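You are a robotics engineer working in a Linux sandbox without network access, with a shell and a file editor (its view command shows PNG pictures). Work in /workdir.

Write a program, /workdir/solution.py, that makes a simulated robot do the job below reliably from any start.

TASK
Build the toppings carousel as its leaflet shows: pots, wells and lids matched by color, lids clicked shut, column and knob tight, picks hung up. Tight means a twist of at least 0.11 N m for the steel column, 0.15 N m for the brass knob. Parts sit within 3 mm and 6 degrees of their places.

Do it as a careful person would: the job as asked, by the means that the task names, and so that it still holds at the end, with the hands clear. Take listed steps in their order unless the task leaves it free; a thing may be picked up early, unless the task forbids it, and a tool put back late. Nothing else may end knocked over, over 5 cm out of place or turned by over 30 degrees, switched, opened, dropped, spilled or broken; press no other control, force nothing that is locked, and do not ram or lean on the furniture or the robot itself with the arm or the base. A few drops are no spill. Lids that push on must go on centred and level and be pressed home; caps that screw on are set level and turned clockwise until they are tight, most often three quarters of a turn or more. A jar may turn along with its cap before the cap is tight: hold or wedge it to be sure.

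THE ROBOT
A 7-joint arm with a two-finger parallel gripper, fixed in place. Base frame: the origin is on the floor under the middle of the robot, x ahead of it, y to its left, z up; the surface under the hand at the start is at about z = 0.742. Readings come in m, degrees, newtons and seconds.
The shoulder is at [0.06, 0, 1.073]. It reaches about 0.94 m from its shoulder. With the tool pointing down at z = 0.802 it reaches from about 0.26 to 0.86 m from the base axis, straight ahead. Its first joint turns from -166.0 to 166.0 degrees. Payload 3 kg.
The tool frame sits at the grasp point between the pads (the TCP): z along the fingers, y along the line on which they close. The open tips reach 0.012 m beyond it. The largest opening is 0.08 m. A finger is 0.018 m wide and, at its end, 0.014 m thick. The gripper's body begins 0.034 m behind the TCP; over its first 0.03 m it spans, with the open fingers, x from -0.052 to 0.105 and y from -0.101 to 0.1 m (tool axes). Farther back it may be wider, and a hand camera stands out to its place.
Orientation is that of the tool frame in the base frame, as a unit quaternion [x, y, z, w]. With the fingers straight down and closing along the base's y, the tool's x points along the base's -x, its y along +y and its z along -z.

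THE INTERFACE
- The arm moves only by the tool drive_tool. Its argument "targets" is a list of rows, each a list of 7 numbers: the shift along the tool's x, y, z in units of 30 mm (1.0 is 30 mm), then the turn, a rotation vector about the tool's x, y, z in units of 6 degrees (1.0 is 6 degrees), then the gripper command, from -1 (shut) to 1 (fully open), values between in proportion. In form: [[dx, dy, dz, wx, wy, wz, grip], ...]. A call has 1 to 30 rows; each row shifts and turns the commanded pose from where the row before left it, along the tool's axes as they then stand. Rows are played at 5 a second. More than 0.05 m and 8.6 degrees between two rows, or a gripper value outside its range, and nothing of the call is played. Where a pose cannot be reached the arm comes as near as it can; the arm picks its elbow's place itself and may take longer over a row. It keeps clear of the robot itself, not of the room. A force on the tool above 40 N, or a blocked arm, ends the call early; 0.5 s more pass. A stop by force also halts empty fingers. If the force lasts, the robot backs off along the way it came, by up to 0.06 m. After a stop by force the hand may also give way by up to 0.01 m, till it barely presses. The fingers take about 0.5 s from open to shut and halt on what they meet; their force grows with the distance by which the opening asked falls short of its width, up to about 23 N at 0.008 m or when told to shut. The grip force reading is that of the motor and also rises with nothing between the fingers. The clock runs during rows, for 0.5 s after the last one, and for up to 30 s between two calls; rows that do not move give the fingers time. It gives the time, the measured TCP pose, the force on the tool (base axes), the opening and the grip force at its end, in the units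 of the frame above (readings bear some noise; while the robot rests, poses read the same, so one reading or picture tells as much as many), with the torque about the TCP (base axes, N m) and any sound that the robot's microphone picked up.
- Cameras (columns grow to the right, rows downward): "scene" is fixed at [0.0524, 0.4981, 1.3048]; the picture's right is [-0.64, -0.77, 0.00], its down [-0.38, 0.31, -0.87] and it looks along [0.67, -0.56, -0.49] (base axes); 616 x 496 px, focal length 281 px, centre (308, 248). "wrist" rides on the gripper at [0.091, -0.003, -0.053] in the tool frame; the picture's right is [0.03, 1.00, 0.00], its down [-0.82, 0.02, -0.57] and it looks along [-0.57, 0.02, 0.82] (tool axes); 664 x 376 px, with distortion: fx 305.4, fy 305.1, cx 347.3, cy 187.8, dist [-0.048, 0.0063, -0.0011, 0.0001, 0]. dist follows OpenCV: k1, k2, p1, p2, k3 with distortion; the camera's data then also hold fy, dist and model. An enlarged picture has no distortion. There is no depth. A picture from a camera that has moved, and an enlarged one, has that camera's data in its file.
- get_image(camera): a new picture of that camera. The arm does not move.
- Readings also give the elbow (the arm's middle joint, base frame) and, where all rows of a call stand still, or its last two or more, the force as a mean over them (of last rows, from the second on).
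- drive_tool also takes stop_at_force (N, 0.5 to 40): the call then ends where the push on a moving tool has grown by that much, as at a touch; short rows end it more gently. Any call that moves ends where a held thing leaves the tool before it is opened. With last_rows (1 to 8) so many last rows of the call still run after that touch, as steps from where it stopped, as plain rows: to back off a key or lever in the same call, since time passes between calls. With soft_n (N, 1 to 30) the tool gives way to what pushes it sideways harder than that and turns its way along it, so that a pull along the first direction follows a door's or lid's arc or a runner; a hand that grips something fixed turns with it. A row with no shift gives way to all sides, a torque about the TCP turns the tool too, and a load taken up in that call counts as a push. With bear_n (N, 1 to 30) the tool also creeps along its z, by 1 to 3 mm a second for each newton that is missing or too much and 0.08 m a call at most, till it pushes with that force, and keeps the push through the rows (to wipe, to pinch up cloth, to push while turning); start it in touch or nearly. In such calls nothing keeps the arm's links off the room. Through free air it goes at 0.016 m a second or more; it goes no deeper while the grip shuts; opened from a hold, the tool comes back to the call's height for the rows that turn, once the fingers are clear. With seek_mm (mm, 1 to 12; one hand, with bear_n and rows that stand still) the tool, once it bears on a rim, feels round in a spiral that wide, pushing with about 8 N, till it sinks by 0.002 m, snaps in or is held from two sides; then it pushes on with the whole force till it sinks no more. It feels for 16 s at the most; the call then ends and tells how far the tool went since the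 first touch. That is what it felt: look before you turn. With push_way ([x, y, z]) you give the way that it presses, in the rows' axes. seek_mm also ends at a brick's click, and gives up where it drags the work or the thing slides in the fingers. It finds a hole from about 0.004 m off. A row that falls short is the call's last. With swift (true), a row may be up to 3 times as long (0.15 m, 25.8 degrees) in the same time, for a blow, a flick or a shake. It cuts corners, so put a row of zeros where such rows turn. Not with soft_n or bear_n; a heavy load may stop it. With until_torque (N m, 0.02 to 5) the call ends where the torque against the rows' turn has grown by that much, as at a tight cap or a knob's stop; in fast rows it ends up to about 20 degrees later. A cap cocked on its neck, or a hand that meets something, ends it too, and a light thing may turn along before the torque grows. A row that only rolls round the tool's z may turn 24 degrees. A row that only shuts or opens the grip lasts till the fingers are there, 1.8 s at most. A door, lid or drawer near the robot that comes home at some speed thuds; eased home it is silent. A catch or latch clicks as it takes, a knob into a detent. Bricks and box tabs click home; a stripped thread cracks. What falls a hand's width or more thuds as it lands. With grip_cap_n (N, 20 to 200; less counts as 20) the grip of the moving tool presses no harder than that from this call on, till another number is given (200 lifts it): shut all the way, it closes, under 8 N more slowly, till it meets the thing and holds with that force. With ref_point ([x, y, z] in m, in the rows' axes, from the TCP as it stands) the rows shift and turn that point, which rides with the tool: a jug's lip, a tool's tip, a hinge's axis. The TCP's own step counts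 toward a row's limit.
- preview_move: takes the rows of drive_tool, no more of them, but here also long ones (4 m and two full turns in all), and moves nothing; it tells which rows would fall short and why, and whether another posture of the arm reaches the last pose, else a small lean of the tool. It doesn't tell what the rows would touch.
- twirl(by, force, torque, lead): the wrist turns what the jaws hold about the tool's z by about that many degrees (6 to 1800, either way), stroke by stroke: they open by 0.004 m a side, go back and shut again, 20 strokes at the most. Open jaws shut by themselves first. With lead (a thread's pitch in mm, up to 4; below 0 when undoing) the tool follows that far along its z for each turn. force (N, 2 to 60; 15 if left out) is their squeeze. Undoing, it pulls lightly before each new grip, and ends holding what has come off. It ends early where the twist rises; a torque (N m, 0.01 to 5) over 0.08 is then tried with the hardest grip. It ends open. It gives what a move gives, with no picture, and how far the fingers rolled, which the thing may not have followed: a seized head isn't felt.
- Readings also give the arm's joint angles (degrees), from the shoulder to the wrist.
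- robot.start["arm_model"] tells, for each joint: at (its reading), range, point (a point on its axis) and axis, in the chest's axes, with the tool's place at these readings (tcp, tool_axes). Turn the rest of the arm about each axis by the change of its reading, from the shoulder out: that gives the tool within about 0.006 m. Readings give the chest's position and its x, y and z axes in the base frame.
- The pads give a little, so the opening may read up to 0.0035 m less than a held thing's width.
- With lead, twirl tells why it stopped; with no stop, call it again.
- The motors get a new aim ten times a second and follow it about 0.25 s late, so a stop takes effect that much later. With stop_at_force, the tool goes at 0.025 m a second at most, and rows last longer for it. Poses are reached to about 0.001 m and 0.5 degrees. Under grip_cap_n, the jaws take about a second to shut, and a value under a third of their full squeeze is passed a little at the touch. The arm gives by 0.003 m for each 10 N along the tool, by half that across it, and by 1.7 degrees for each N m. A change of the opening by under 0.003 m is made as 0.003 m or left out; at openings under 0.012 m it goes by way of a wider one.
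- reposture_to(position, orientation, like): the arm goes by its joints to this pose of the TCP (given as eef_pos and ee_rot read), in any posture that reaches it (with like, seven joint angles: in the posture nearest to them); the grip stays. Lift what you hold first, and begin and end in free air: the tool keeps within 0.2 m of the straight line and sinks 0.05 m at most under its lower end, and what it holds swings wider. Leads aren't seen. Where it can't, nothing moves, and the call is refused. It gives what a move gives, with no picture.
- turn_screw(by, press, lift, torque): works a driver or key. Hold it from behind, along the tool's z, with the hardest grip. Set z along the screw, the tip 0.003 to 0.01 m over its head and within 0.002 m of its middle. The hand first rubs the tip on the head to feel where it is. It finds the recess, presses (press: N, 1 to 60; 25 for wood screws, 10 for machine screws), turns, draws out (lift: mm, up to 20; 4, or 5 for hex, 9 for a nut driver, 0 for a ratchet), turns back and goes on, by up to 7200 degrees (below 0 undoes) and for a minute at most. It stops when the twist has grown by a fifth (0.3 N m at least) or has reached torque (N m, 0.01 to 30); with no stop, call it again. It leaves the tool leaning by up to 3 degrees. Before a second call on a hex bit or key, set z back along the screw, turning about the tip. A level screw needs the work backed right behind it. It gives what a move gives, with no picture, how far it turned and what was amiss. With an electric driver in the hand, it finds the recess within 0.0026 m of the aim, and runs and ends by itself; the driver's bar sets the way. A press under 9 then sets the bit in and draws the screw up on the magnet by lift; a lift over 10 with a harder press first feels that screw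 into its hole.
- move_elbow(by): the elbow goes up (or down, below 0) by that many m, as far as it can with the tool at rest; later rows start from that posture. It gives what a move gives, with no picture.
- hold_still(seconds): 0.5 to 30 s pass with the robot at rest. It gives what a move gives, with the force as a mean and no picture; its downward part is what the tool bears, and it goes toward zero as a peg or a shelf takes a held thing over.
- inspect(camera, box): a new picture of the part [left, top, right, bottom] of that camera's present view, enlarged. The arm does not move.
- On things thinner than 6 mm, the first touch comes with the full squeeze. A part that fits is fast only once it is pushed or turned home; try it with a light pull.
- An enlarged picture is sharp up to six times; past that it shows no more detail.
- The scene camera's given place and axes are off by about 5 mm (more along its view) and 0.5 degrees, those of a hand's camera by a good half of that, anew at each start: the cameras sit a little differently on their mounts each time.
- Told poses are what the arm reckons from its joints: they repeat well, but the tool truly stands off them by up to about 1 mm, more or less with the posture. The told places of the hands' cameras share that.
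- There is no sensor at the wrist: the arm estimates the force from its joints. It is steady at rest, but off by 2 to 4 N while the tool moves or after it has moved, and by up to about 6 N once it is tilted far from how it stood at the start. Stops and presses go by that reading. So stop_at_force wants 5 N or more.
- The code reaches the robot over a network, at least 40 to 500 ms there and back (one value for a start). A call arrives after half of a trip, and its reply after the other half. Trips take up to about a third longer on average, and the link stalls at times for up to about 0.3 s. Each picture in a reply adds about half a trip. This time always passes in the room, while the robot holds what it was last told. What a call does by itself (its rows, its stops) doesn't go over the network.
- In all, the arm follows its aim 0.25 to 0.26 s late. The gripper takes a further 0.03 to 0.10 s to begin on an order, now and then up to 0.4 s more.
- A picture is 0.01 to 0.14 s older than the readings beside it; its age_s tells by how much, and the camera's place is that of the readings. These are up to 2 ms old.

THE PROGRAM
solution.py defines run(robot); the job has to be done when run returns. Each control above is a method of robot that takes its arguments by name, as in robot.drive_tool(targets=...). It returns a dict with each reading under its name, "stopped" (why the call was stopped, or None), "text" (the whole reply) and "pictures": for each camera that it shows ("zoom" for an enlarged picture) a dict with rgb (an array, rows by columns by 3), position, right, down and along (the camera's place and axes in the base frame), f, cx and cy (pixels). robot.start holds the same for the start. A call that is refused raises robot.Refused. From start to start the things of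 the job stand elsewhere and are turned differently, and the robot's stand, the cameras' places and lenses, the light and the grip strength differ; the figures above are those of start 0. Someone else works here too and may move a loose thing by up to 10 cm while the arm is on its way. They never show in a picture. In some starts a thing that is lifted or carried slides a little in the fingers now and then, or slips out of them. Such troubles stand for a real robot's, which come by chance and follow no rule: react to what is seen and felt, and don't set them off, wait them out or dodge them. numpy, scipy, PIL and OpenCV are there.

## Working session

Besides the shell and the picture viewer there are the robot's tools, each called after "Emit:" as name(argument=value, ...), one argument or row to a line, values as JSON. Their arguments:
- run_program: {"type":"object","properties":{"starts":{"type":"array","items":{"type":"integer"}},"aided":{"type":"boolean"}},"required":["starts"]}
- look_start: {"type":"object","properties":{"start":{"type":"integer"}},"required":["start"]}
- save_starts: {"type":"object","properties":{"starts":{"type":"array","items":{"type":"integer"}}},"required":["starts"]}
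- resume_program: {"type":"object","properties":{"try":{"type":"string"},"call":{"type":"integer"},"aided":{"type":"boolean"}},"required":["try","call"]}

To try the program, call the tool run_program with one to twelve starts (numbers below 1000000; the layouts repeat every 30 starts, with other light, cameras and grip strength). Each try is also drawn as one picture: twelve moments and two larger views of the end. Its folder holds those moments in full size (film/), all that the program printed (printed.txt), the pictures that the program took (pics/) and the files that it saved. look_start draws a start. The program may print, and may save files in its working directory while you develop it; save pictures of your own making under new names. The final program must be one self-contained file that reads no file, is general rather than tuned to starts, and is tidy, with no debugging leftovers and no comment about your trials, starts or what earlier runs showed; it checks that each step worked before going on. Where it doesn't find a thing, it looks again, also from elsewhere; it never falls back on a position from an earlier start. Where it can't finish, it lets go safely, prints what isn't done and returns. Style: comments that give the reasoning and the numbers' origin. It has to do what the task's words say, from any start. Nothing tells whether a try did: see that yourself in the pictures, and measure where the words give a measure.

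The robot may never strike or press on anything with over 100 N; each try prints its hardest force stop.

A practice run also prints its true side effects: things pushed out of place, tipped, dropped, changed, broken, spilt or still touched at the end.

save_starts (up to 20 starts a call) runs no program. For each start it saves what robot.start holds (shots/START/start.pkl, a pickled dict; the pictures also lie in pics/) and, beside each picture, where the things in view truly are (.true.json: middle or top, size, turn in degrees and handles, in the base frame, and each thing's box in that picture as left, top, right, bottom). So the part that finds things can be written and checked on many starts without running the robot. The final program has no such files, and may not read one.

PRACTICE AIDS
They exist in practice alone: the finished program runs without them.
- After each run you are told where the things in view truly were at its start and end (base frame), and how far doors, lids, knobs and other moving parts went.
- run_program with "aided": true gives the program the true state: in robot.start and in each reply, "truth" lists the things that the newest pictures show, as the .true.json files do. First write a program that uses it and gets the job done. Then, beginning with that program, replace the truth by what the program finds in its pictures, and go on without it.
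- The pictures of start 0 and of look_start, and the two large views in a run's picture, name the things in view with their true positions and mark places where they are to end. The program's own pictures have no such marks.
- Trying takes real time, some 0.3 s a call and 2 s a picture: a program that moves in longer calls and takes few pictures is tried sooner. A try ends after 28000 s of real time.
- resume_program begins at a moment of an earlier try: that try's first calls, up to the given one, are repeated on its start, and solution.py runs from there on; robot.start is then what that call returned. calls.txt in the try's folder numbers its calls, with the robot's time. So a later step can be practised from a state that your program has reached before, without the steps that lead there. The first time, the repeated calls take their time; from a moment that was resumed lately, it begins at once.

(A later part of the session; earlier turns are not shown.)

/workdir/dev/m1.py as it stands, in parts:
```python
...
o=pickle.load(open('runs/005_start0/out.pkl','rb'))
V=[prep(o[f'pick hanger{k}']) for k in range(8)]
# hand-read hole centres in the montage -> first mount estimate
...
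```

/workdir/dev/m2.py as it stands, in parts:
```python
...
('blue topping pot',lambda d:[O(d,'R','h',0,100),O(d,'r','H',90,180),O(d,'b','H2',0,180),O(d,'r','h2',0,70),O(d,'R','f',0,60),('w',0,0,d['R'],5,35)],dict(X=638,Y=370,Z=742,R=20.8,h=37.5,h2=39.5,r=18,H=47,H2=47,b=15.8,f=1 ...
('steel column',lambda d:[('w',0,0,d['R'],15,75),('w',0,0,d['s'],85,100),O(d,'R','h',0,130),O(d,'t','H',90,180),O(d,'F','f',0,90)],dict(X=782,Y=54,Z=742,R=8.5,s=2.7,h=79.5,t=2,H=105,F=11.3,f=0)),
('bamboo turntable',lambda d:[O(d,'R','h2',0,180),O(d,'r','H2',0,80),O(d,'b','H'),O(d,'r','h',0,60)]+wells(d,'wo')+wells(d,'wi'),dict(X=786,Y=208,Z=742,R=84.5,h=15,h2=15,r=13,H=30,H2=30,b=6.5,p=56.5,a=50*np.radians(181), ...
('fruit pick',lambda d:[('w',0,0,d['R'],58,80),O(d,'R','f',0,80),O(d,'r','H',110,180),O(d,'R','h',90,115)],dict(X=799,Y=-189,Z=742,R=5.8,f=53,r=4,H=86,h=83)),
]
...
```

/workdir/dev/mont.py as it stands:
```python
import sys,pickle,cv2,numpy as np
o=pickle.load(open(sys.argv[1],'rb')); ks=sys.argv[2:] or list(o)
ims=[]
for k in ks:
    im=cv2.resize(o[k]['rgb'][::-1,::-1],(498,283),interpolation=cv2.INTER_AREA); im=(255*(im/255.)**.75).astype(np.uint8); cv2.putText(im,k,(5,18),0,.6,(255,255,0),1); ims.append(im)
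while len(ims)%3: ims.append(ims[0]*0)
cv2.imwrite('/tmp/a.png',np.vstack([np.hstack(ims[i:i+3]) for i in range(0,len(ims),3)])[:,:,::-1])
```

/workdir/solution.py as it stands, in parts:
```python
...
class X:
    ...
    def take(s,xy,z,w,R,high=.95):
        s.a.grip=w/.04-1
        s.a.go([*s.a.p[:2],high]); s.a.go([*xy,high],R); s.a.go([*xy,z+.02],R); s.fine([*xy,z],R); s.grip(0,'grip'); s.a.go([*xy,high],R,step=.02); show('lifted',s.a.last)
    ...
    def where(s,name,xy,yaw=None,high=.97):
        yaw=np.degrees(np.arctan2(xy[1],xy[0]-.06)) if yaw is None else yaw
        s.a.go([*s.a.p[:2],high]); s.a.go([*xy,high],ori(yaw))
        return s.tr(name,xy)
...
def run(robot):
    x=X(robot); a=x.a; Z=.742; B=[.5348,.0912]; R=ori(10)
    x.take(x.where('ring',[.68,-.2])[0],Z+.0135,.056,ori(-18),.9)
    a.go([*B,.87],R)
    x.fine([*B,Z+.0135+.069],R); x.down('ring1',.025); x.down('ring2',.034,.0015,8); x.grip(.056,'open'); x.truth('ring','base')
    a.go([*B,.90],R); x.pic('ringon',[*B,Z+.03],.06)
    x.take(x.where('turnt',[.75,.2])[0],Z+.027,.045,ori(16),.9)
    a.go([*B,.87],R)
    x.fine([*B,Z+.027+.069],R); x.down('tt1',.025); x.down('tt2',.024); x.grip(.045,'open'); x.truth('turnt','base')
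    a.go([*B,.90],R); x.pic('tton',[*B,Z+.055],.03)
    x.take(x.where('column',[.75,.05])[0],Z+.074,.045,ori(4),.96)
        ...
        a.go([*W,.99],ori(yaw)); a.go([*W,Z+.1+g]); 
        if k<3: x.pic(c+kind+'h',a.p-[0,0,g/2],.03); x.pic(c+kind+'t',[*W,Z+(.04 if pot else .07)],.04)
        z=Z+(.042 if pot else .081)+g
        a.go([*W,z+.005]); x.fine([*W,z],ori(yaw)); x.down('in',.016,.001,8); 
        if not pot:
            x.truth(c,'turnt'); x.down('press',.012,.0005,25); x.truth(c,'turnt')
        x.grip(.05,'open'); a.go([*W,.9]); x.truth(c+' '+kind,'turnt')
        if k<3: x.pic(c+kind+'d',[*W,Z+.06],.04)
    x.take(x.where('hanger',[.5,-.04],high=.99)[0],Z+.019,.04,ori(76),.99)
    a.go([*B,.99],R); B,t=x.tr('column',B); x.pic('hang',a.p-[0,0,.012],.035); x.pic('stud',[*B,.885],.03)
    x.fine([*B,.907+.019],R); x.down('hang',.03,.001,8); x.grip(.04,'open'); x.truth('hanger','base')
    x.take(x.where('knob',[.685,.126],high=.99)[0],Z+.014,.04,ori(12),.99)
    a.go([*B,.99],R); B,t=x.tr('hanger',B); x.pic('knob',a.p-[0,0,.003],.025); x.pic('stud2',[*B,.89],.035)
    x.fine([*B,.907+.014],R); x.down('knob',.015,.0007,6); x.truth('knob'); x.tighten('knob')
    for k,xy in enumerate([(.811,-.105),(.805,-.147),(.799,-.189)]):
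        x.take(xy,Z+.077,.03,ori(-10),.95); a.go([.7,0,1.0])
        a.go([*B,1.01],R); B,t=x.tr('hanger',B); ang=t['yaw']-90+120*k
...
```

```bash
cd /workdir && cat > dev/cl.sh <<'E'
grep -v fine | sed -e "s/'mean force': \[[^]]*\]//; s/the force on the tool changed by as much as was asked; the commanded pose now lies on the row's line, as far along as the tool got/F/; s/ T \[[^]]*\]//; s/'stops so far[^N]*N'//" | cut -c1-330
E
cat runs/009_start0/printed.txt | sh dev/cl.sh | sed -n '3,10p;71,76p'; python3 dev/mont.py runs/009_start0/out.pkl ringon tton redtoppingh redtoppingt greentoppingt greentoppingd "redpot lidh" "redpot lidt" "redpot lidd"
```

```text
ring1 24.3 [0.5349, 0.0907, 0.7995] F [-0.4, 1.2, -0.5] w 0.0372 23.3 j7 -0.5  
ring2 28.6 [0.5344, 0.0907, 0.7789] F [-1.3, 0.8, 1.3] w 0.0372 23.0 j7 -0.8 {, 'stopped in row 19': 'the force on the tool passed its limit at 40 N (the readings are from after the stop); the commanded pose is now the measured one'} 
open 29.9 [0.5345, 0.0905, 0.7746] F [0.4, 0.7, 1.3] w 0.0563 0.1 j7 -0.8 {, } 
  truth carousel base [0.534, 0.091, 0.775] -80.0 0 [0.742, 0.808]
  truth brass ring [0.534, 0.09, 0.762] -163.0 0 [0.757, 0.768]
grip 44.9 [0.7858, 0.2074, 0.769] F [-0.1, 0.3, -0.5] w 0.0262 22.9 j7 0.0 {, } 
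lifted 46.9 [0.786, 0.2081, 0.9001] F [0.6, 2.3, -1.9] w 0.0262 23.3 j7 0.1 {} 
tt1 58.2 [0.5347, 0.0913, 0.825] F [0.4, 0.8, -1.2] w 0.0262 22.9 j7 0.2 {, 'stopped in row 17': "F"} 
  truth bamboo turntable [0.537, 0.091, 0.783] -99.0 0 [0.767, 0.799]
  truth red topping pot [0.481, 0.1, 0.797] -80.0 0 [0.773, 0.821]
  truth red pot lid [0.481, 0.1, 0.819] 78.0 0 [0.813, 0.826]
open 407.5 [0.4818, 0.1004, 0.8278] F [0.3, 1.6, -0.3] w 0.0498 0.1 j7 16.2 {, } 
  truth bamboo turntable [0.537, 0.091, 0.783] -98.0 0 [0.768, 0.798]
  truth red pot lid [0.481, 0.1, 0.82] 79.0 0 [0.814, 0.826]
```

View /tmp/a.png

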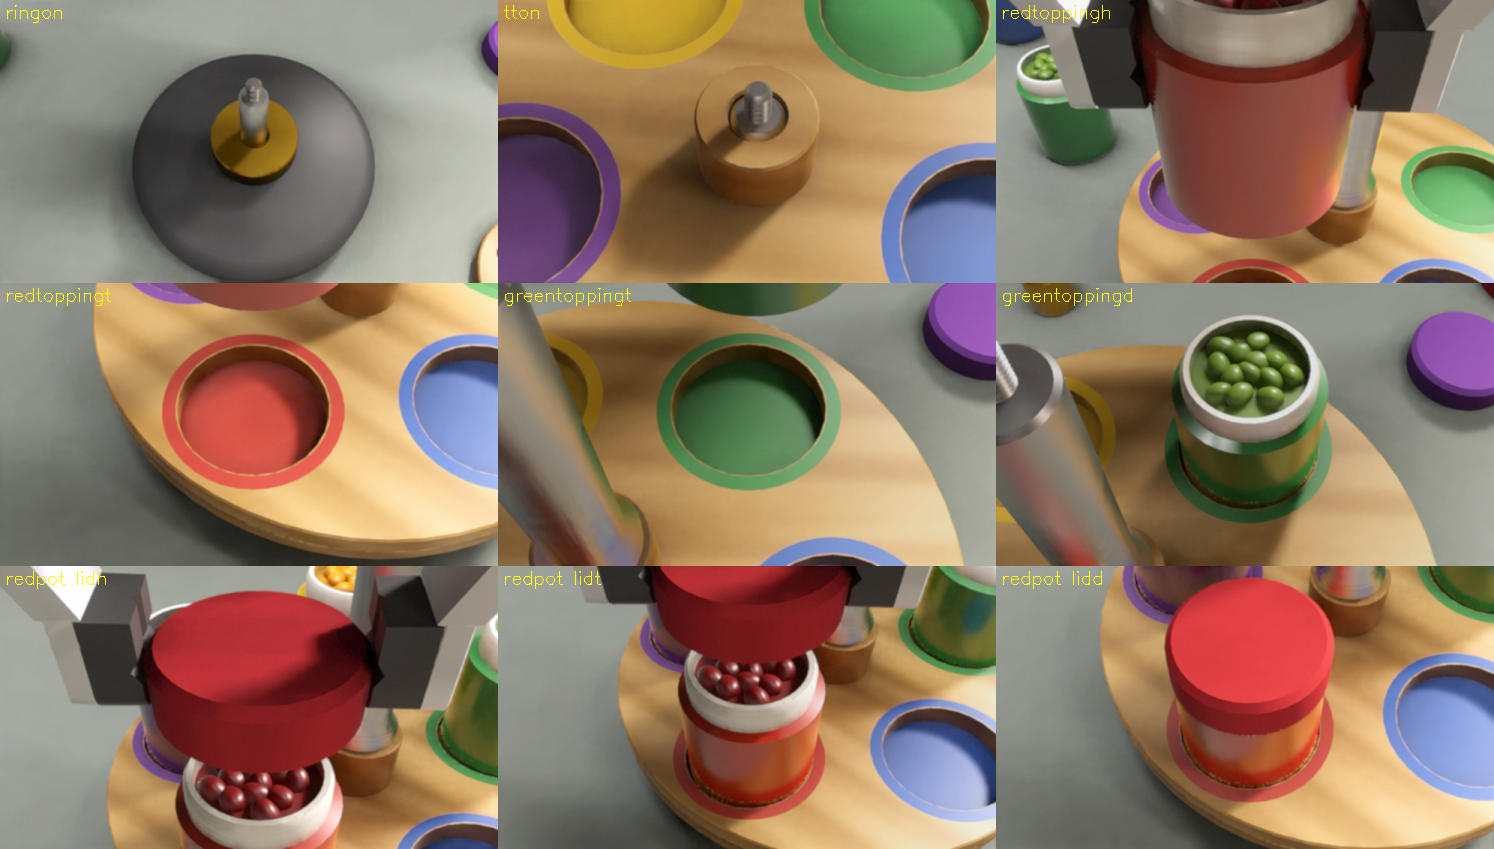

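```bash
cd /workdir && grep "^press" runs/009_start0/printed.txt | sh dev/cl.sh | head -1; python3 - <<'E'
s=open('solution.py').read()
i=s.index("    x.take(x.where('ring'"); j=s.index("    x.take(x.where('hanger'")
s=s[:i]+"    print(robot.inspect(camera='wrist',box=[0,0,664,376])['text'])\n"+s[j:]
open('solution.py','w').write(s)
import json,numpy as np
for s in range(0,30,3):
    T={t['name']:t for t in json.load(open(f'shots/{s}/pics/000_scene.true.json'))['things']}
    print(s,[round(T[n]['size'][k]/v,3) for n,k,v in (('bamboo turntable',1,.18),('carousel base',0,.116),('carousel base',2,.07),('steel column',2,.111),('fruit pick',2,.085),('pick hanger',0,.062),('red topping pot',2,.05))])
E
```

```text
press 405.8 [0.4817, 0.1004, 0.8276] F [0.3, 1.7, 2.7] w 0.0418 22.6 j7 16.2 {'heard': 'snap', , 'stopped in row 17': "F"} 
0 [0.944, 0.948, 0.957, 0.946, 0.941, 0.952, 0.94]
3 [1.028, 1.026, 1.043, 1.027, 1.024, 1.032, 1.02]
6 [1.022, 1.026, 1.029, 1.027, 1.024, 1.032, 1.02]
9 [0.933, 0.931, 0.943, 0.937, 0.929, 0.935, 0.94]
12 [1.05, 1.052, 1.057, 1.045, 1.047, 1.048, 1.04]
15 [0.956, 0.957, 0.957, 0.955, 0.953, 0.952, 0.96]
18 [1.044, 1.043, 1.057, 1.045, 1.047, 1.048, 1.04]
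21 [1.028, 1.026, 1.043, 1.027, 1.024, 1.032, 1.02]
24 [1.067, 1.069, 1.071, 1.063, 1.071, 1.065, 1.06]
27 [0.939, 0.94, 0.943, 0.937, 0.941, 0.935, 0.94]
```

Emit:
resume_program(
  try="009_start0",
  call=242,
  aided=true,
)

```text
start 0: the program ran to its end; ended at 635 s after 155 calls; force stops 4, the hardest at 46 N; side effects: none; picture: runs/010_start0/film.png
truly, at the start (base frame, m): carousel base middle [0.535, 0.091, 0.775], turned -80.0 degrees; brass ring middle [0.693, -0.206, 0.747], turned 169.0 degrees; bamboo turntable middle [0.786, 0.208, 0.757], turned -78.0 degrees; pick hanger middle [0.503, -0.038, 0.749], turned 35.0 degrees; red topping pot middle [0.409, 0.214, 0.765], turned -74.0 degrees; blue topping pot middle [0.638, 0.37, 0.765], turned 112.0 degrees; green topping pot middle [0.561, 0.254, 0.765], turned -139.0 degrees; yellow topping pot middle [0.393, 0.277, 0.765], turned -166.0 degrees; purple topping pot middle [0.651, 0.219, 0.765], turned 62.0 degrees; fruit pick middle [0.805, -0.147, 0.788], turned -136.0 degrees; fruit pick middle [0.799, -0.189, 0.788], turned 127.0 degrees; steel column middle [0.782, 0.054, 0.794], turned 98.0 degrees; brass knob middle [0.685, 0.126, 0.753], turned 54.0 degrees; red pot lid middle [0.668, -0.088, 0.748], turned 44.0 degrees; blue pot lid middle [0.589, -0.173, 0.748], turned 33.0 degrees; green pot lid middle [0.762, -0.285, 0.748], turned 107.0 degrees
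truly, at the end (base frame, m): bamboo turntable middle [0.536, 0.091, 0.783], turned -99.0 degrees; pick hanger middle [0.537, 0.092, 0.887], turned -31.0 degrees; red topping pot middle [0.48, 0.101, 0.797], turned -80.0 degrees; blue topping pot middle [0.655, 0.44, 0.762], turned 168.0 degrees; green topping pot middle [0.576, 0.052, 0.797], turned -176.0 degrees; yellow topping pot middle [0.586, 0.118, 0.797], turned 146.0 degrees; purple topping pot middle [0.527, 0.147, 0.797], turned 105.0 degrees; fruit pick middle [0.525, 0.074, 0.878], turned 142.0 degrees; fruit pick middle [0.557, 0.092, 0.878], turned 54.0 degrees; fruit pick middle [0.527, 0.109, 0.878], turned 77.0 degrees; steel column middle [0.537, 0.092, 0.852], turned -158.0 degrees; red pot lid middle [0.48, 0.101, 0.82], turned 78.0 degrees; blue pot lid middle [0.589, -0.173, 0.748], turned 33.0 degrees; green pot lid middle [0.762, -0.285, 0.748], turned 107.0 degrees; yellow pot lid middle [0.487, -0.265, 0.748], turned 176.0 degrees; purple pot lid middle [0.624, -0.041, 0.748], turned -79.0 degrees
it pick [0.557, 0.092, 0.878] 55.0 0 [0.838, 0.918]
  fine [[0.4, -0.1, 0.8], [-0.9, 0.1, -1.0], [0.8, 0.0, 0.1], [-0.2, -0.4, 1.1], [0.1, 0.8, -0.4], [0.1, -0.9, -0.3]]
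grip 602.5 [0.7992, -0.1897, 0.8187] F [0.0, 2.1, 0.3] T [-0.37, 0.09, -0.02] w 0.0118 22.9 j7 13.3 {'mean force': [-0.04, 2.09, 0.29], 'stops so far': '4, the hardest at 46 N'} 
lifted 604.6 [0.798, -0.1881, 0.9501] F [0.9, 1.2, -1.5] T [-0.29, 0.22, -0.04] w 0.0118 23.1 j7 12.2 {'stops so far': '4, the hardest at 46 N'} 
  fine [[1.0, -0.8, 0.0], [-1.2, 0.5, -0.4], [-0.0, -0.2, 1.0]]
pick 619.8 [0.5266, 0.1102, 0.9347] F [0.2, 0.9, 1.0] T [-0.08, 0.12, 0.01] w 0.0118 23.3 j7 72.4 {'stops so far': '4, the hardest at 46 N'} 
pick 626.4 [0.5271, 0.1105, 0.9092] F [-0.7, 0.4, 1.3] T [-0.25, -0.02, 0.03] w 0.0118 22.9 j7 63.9 {'stops so far': '4, the hardest at 46 N', 'stopped in row 28': "the force on the tool changed by as much as was asked; the commanded pose now lies on the row's line, as far along as the tool got"} 
open 627.4 [0.5271, 0.1104, 0.9092] F [-0.5, 0.3, 0.7] T [-0.28, -0.05, 0.03] w 0.0198 0.0 j7 63.9 {'mean force': [-0.58, 0.37, 0.75], 'stops so far': '4, the hardest at 46 N'} 
  truth pick hanger [0.537, 0.092, 0.887] -31.0 0 [0.88, 0.895]
  truth fruit pick [0.525, 0.074, 0.878] 142.0 0 [0.838, 0.918]
  truth fruit pick [0.557, 0.092, 0.878] 54.0 0 [0.838, 0.918]
  truth fruit pick [0.527, 0.109, 0.878] 77.0 0 [0.838, 0.918]
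  truth carousel base [0.537, 0.092, 0.775] -94.0 0 [0.742, 0.808]
  truth brass ring [0.536, 0.092, 0.762] -177.0 0 [0.757, 0.768]
  truth bamboo turntable [0.536, 0.091, 0.783] -99.0 0 [0.768, 0.798]
  truth pick hanger [0.537, 0.092, 0.887] -31.0 0 [0.88, 0.895]
  truth red topping pot [0.48, 0.101, 0.797] -80.0 0 [0.774, 0.821]
  truth blue topping pot [0.655, 0.44, 0.762] 168.0 90 [0.733, 0.792]
  truth green topping pot [0.576, 0.052, 0.797] -176.0 0 [0.774, 0.821]
  truth yellow topping pot [0.586, 0.118, 0.797] 146.0 0 [0.774, 0.821]
  truth purple topping pot [0.527, 0.147, 0.797] 105.0 0 [0.774, 0.821]
  truth fruit pick [0.525, 0.074, 0.878] 142.0 0 [0.838, 0.918]
  truth fruit pick [0.557, 0.092, 0.878] 54.0 0 [0.838, 0.918]
  truth fruit pick [0.527, 0.109, 0.878] 77.0 0 [0.838, 0.918]
  truth steel column [0.537, 0.092, 0.852] -158.0 0 [0.799, 0.904]
  truth brass knob [0.642, 0.098, 0.753] 51.0 0 [0.742, 0.764]
  truth red pot lid [0.48, 0.101, 0.82] 78.0 0 [0.814, 0.826]
  truth blue pot lid [0.589, -0.173, 0.748] 33.0 0 [0.742, 0.754]
```

```bash
cd /workdir; cat runs/010_start0/printed.txt | sh dev/cl.sh | head -32;  python3 dev/mont.py runs/010_start0/out.pkl hang stud knob stud2 pick0 hole0 pick2 hole2 end
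```

```text
0.93 times; it has an f, cx and cy of its own
grip 421.1 [0.503, -0.038, 0.7617] F [0.5, 1.6, 0.4] w 0.019 22.6 j7 -31.5 {, } 
lifted 424.2 [0.5032, -0.0382, 0.9906] F [0.9, 1.1, -1.8] w 0.019 22.9 j7 -49.8 {} 
hang 439.2 [0.5366, 0.0919, 0.8999] F [1.0, 1.7, 2.0] w 0.019 22.6 j7 -14.4 {, 'stopped in row 29': "F"} 
open 440.4 [0.5366, 0.0918, 0.8999] F [1.4, 1.0, 1.6] w 0.04 0.0 j7 -14.4 {, } 
  truth carousel base [0.537, 0.092, 0.775] -94.0 0 [0.742, 0.808]
  truth pick hanger [0.537, 0.091, 0.887] -31.0 0 [0.88, 0.895]
grip 456.0 [0.6902, 0.1261, 0.7685] F [0.8, 2.2, 2.4] w 0.0 17.3 j7 -24.9 {, } 
lifted 459.1 [0.683, 0.1257, 0.9888] F [0.2, 1.6, -0.3] w 0.0 17.5 j7 -18.0 {} 
knob 466.0 [0.5369, 0.0906, 0.9168] F [0.7, 0.9, 2.6] w 0.0 17.7 j7 -11.8 {, 'stopped in row 8': "F"} 
  truth brass knob [0.642, 0.098, 0.753] 51.0 0 [0.742, 0.764]
twirl 468.4 [0.5369, 0.0906, 0.9168] F [0.6, 0.7, 2.5] w 0.0 17.1 j7 -11.8 {, , 'fingers rolled': 0.0, 'strokes': 0} 
the jaws are shut, and hold nothing  0.0
strokes: 0
stopped: the jaws are shut, and hold nothing
  truth carousel base [0.537, 0.092, 0.775] -94.0 0 [0.742, 0.808]
  truth brass knob [0.642, 0.098, 0.753] 51.0 0 [0.742, 0.764]
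twirl 470.8 [0.5369, 0.0906, 0.9168] F [0.7, 0.8, 2.5] w 0.0 17.2 j7 -11.8 {, , 'fingers rolled': 0.0, 'strokes': 0} 
the jaws are shut, and hold nothing  0.0
strokes: 0
stopped: the jaws are shut, and hold nothing
  truth carousel base [0.537, 0.092, 0.775] -94.0 0 [0.742, 0.808]
  truth brass knob [0.642, 0.098, 0.753] 51.0 0 [0.742, 0.764]
twirl 473.2 [0.5369, 0.0906, 0.9168] F [0.7, 0.7, 2.7] w 0.0 17.8 j7 -11.8 {, , 'fingers rolled': 0.0, 'strokes': 0} 
the jaws are shut, and hold nothing  0.0
strokes: 0
stopped: the jaws are shut, and hold nothing
  truth carousel base [0.537, 0.092, 0.775] -94.0 0 [0.742, 0.808]
  truth brass knob [0.642, 0.098, 0.753] 51.0 0 [0.742, 0.764]
torque 0.0 [-0.09, -0.04, 0.01, -0.18, -0.19, -0.06, 0.0, -0.13, -0.12, -0.09, -0.05, 0.02] -0.07666666666666666
torque 0 [-0.04, -0.08, -0.2, -0.11, -0.01, -0.24, -0.25, -0.01, -0.01, -0.08, -0.12, -0.07] -0.10166666666666667
  truth carousel base [0.537, 0.092, 0.775] -94.0 0 [0.742, 0.808]
```

View /tmp/a.png

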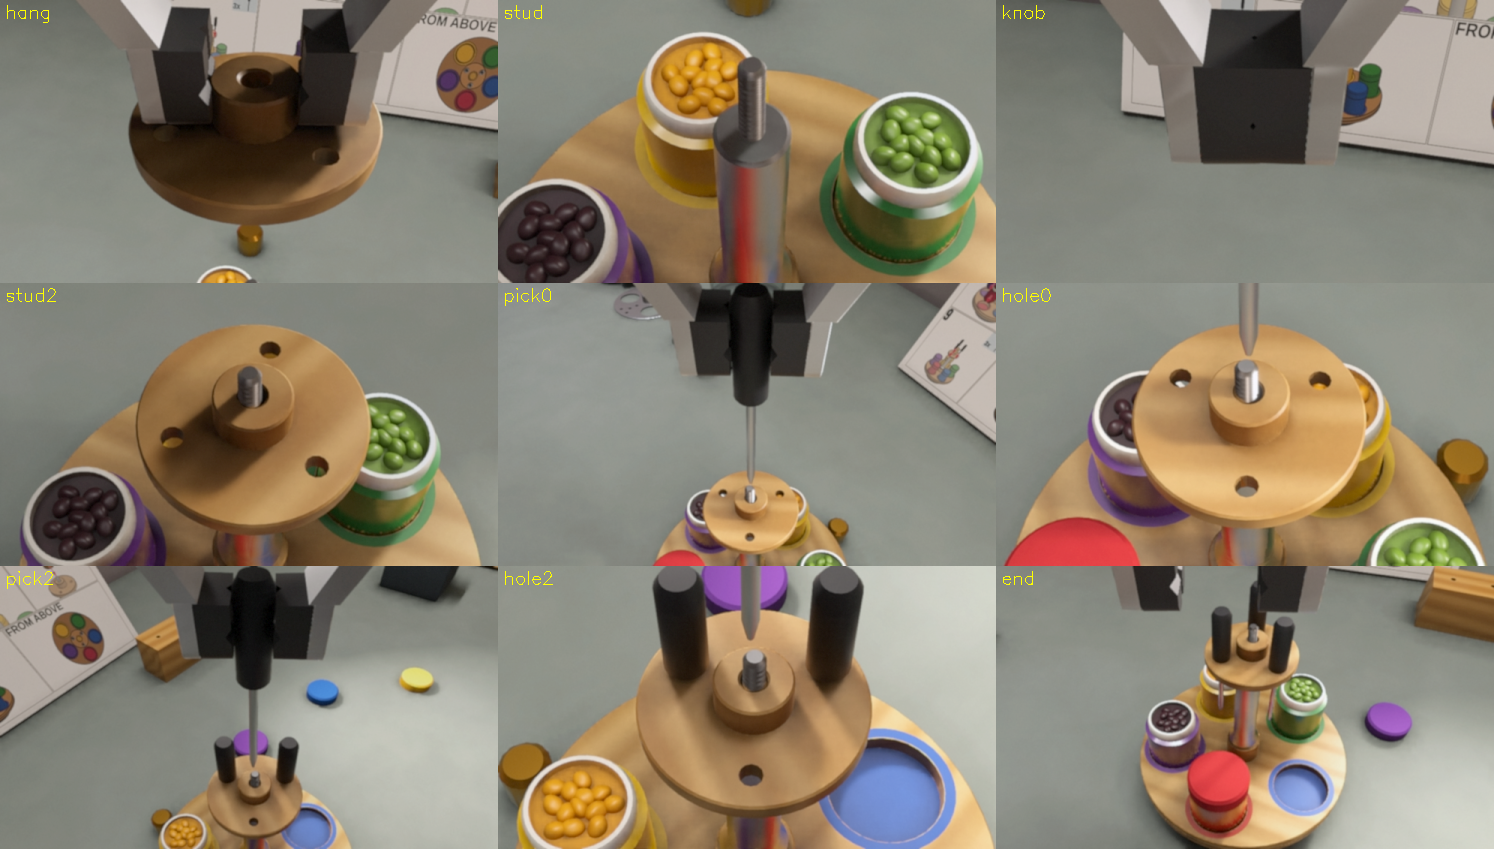

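```bash
cd /workdir && python3 - <<'E'
import json,pickle,numpy as np,cv2
A=[]
for s in range(30):
    d=pickle.load(open(f'shots/{s}/start.pkl','rb')); c=d['pictures']['scene']
    P=c['position']+c['along']*(.742-c['position'][2])/c['along'][2]
    az=lambda p:np.degrees(np.arctan2(p[1],p[0]-.06))
    T=json.load(open(f'shots/{s}/pics/000_scene.true.json'))['things']; B=T[0]['centre']
    a=[az(t['centre'])-az(P) for t in T]
    A.append([min(a),max(a),az(B)-az(P),np.hypot(B[0]-.06,B[1])])
    print(s,[(t['name'].split()[-1],int(1000*np.hypot(t['centre'][0]-B[0],t['centre'][1]-B[1])/T[2]['size'][1]*.18)) for t in T[1:] if np.hypot(t['centre'][0]-B[0],t['centre'][1]-B[1])<.135],end='; ')
print(np.min(A,0),np.max(A,0))
im=cv2.imread('runs/010_start0/film.png'); print(im.shape); cv2.imwrite('/tmp/a.png',cv2.resize(im,None,fx=.6,fy=.6,interpolation=cv2.INTER_AREA))
E
```

```text
0 [('hanger', 140)]; 1 [('column', 120)]; 2 []; 3 [('pot', 103), ('column', 129), ('knob', 104)]; 4 [('knob', 101)]; 5 [('knob', 103)]; 6 []; 7 []; 8 [('lid', 139)]; 9 [('hanger', 112), ('knob', 118)]; 10 [('pot', 97), ('pot', 139), ('column', 117)]; 11 [('hanger', 123), ('column', 102)]; 12 [('pot', 116)]; 13 [('ring', 125), ('pot', 136)]; 14 [('pot', 113)]; 15 [('knob', 118)]; 16 [('ring', 108), ('column', 107)]; 17 [('knob', 117)]; 18 []; 19 [('ring', 125)]; 20 [('pot', 133), ('pot', 117)]; 21 [('knob', 94), ('lid', 130)]; 22 [('pot', 129)]; 23 [('pot', 117)]; 24 [('pot', 98)]; 25 [('column', 122), ('lid', 108)]; 26 [('column', 92), ('lid', 124)]; 27 [('hanger', 135)]; 28 [('pot', 105), ('column', 112), ('knob', 96)]; 29 [('lid', 109)]; [-76.46404701 -14.70332198 -34.20913885   0.42089666] [15.64858636 77.52309669 43.51824123  0.66939749]
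(1000, 1280, 3)
```

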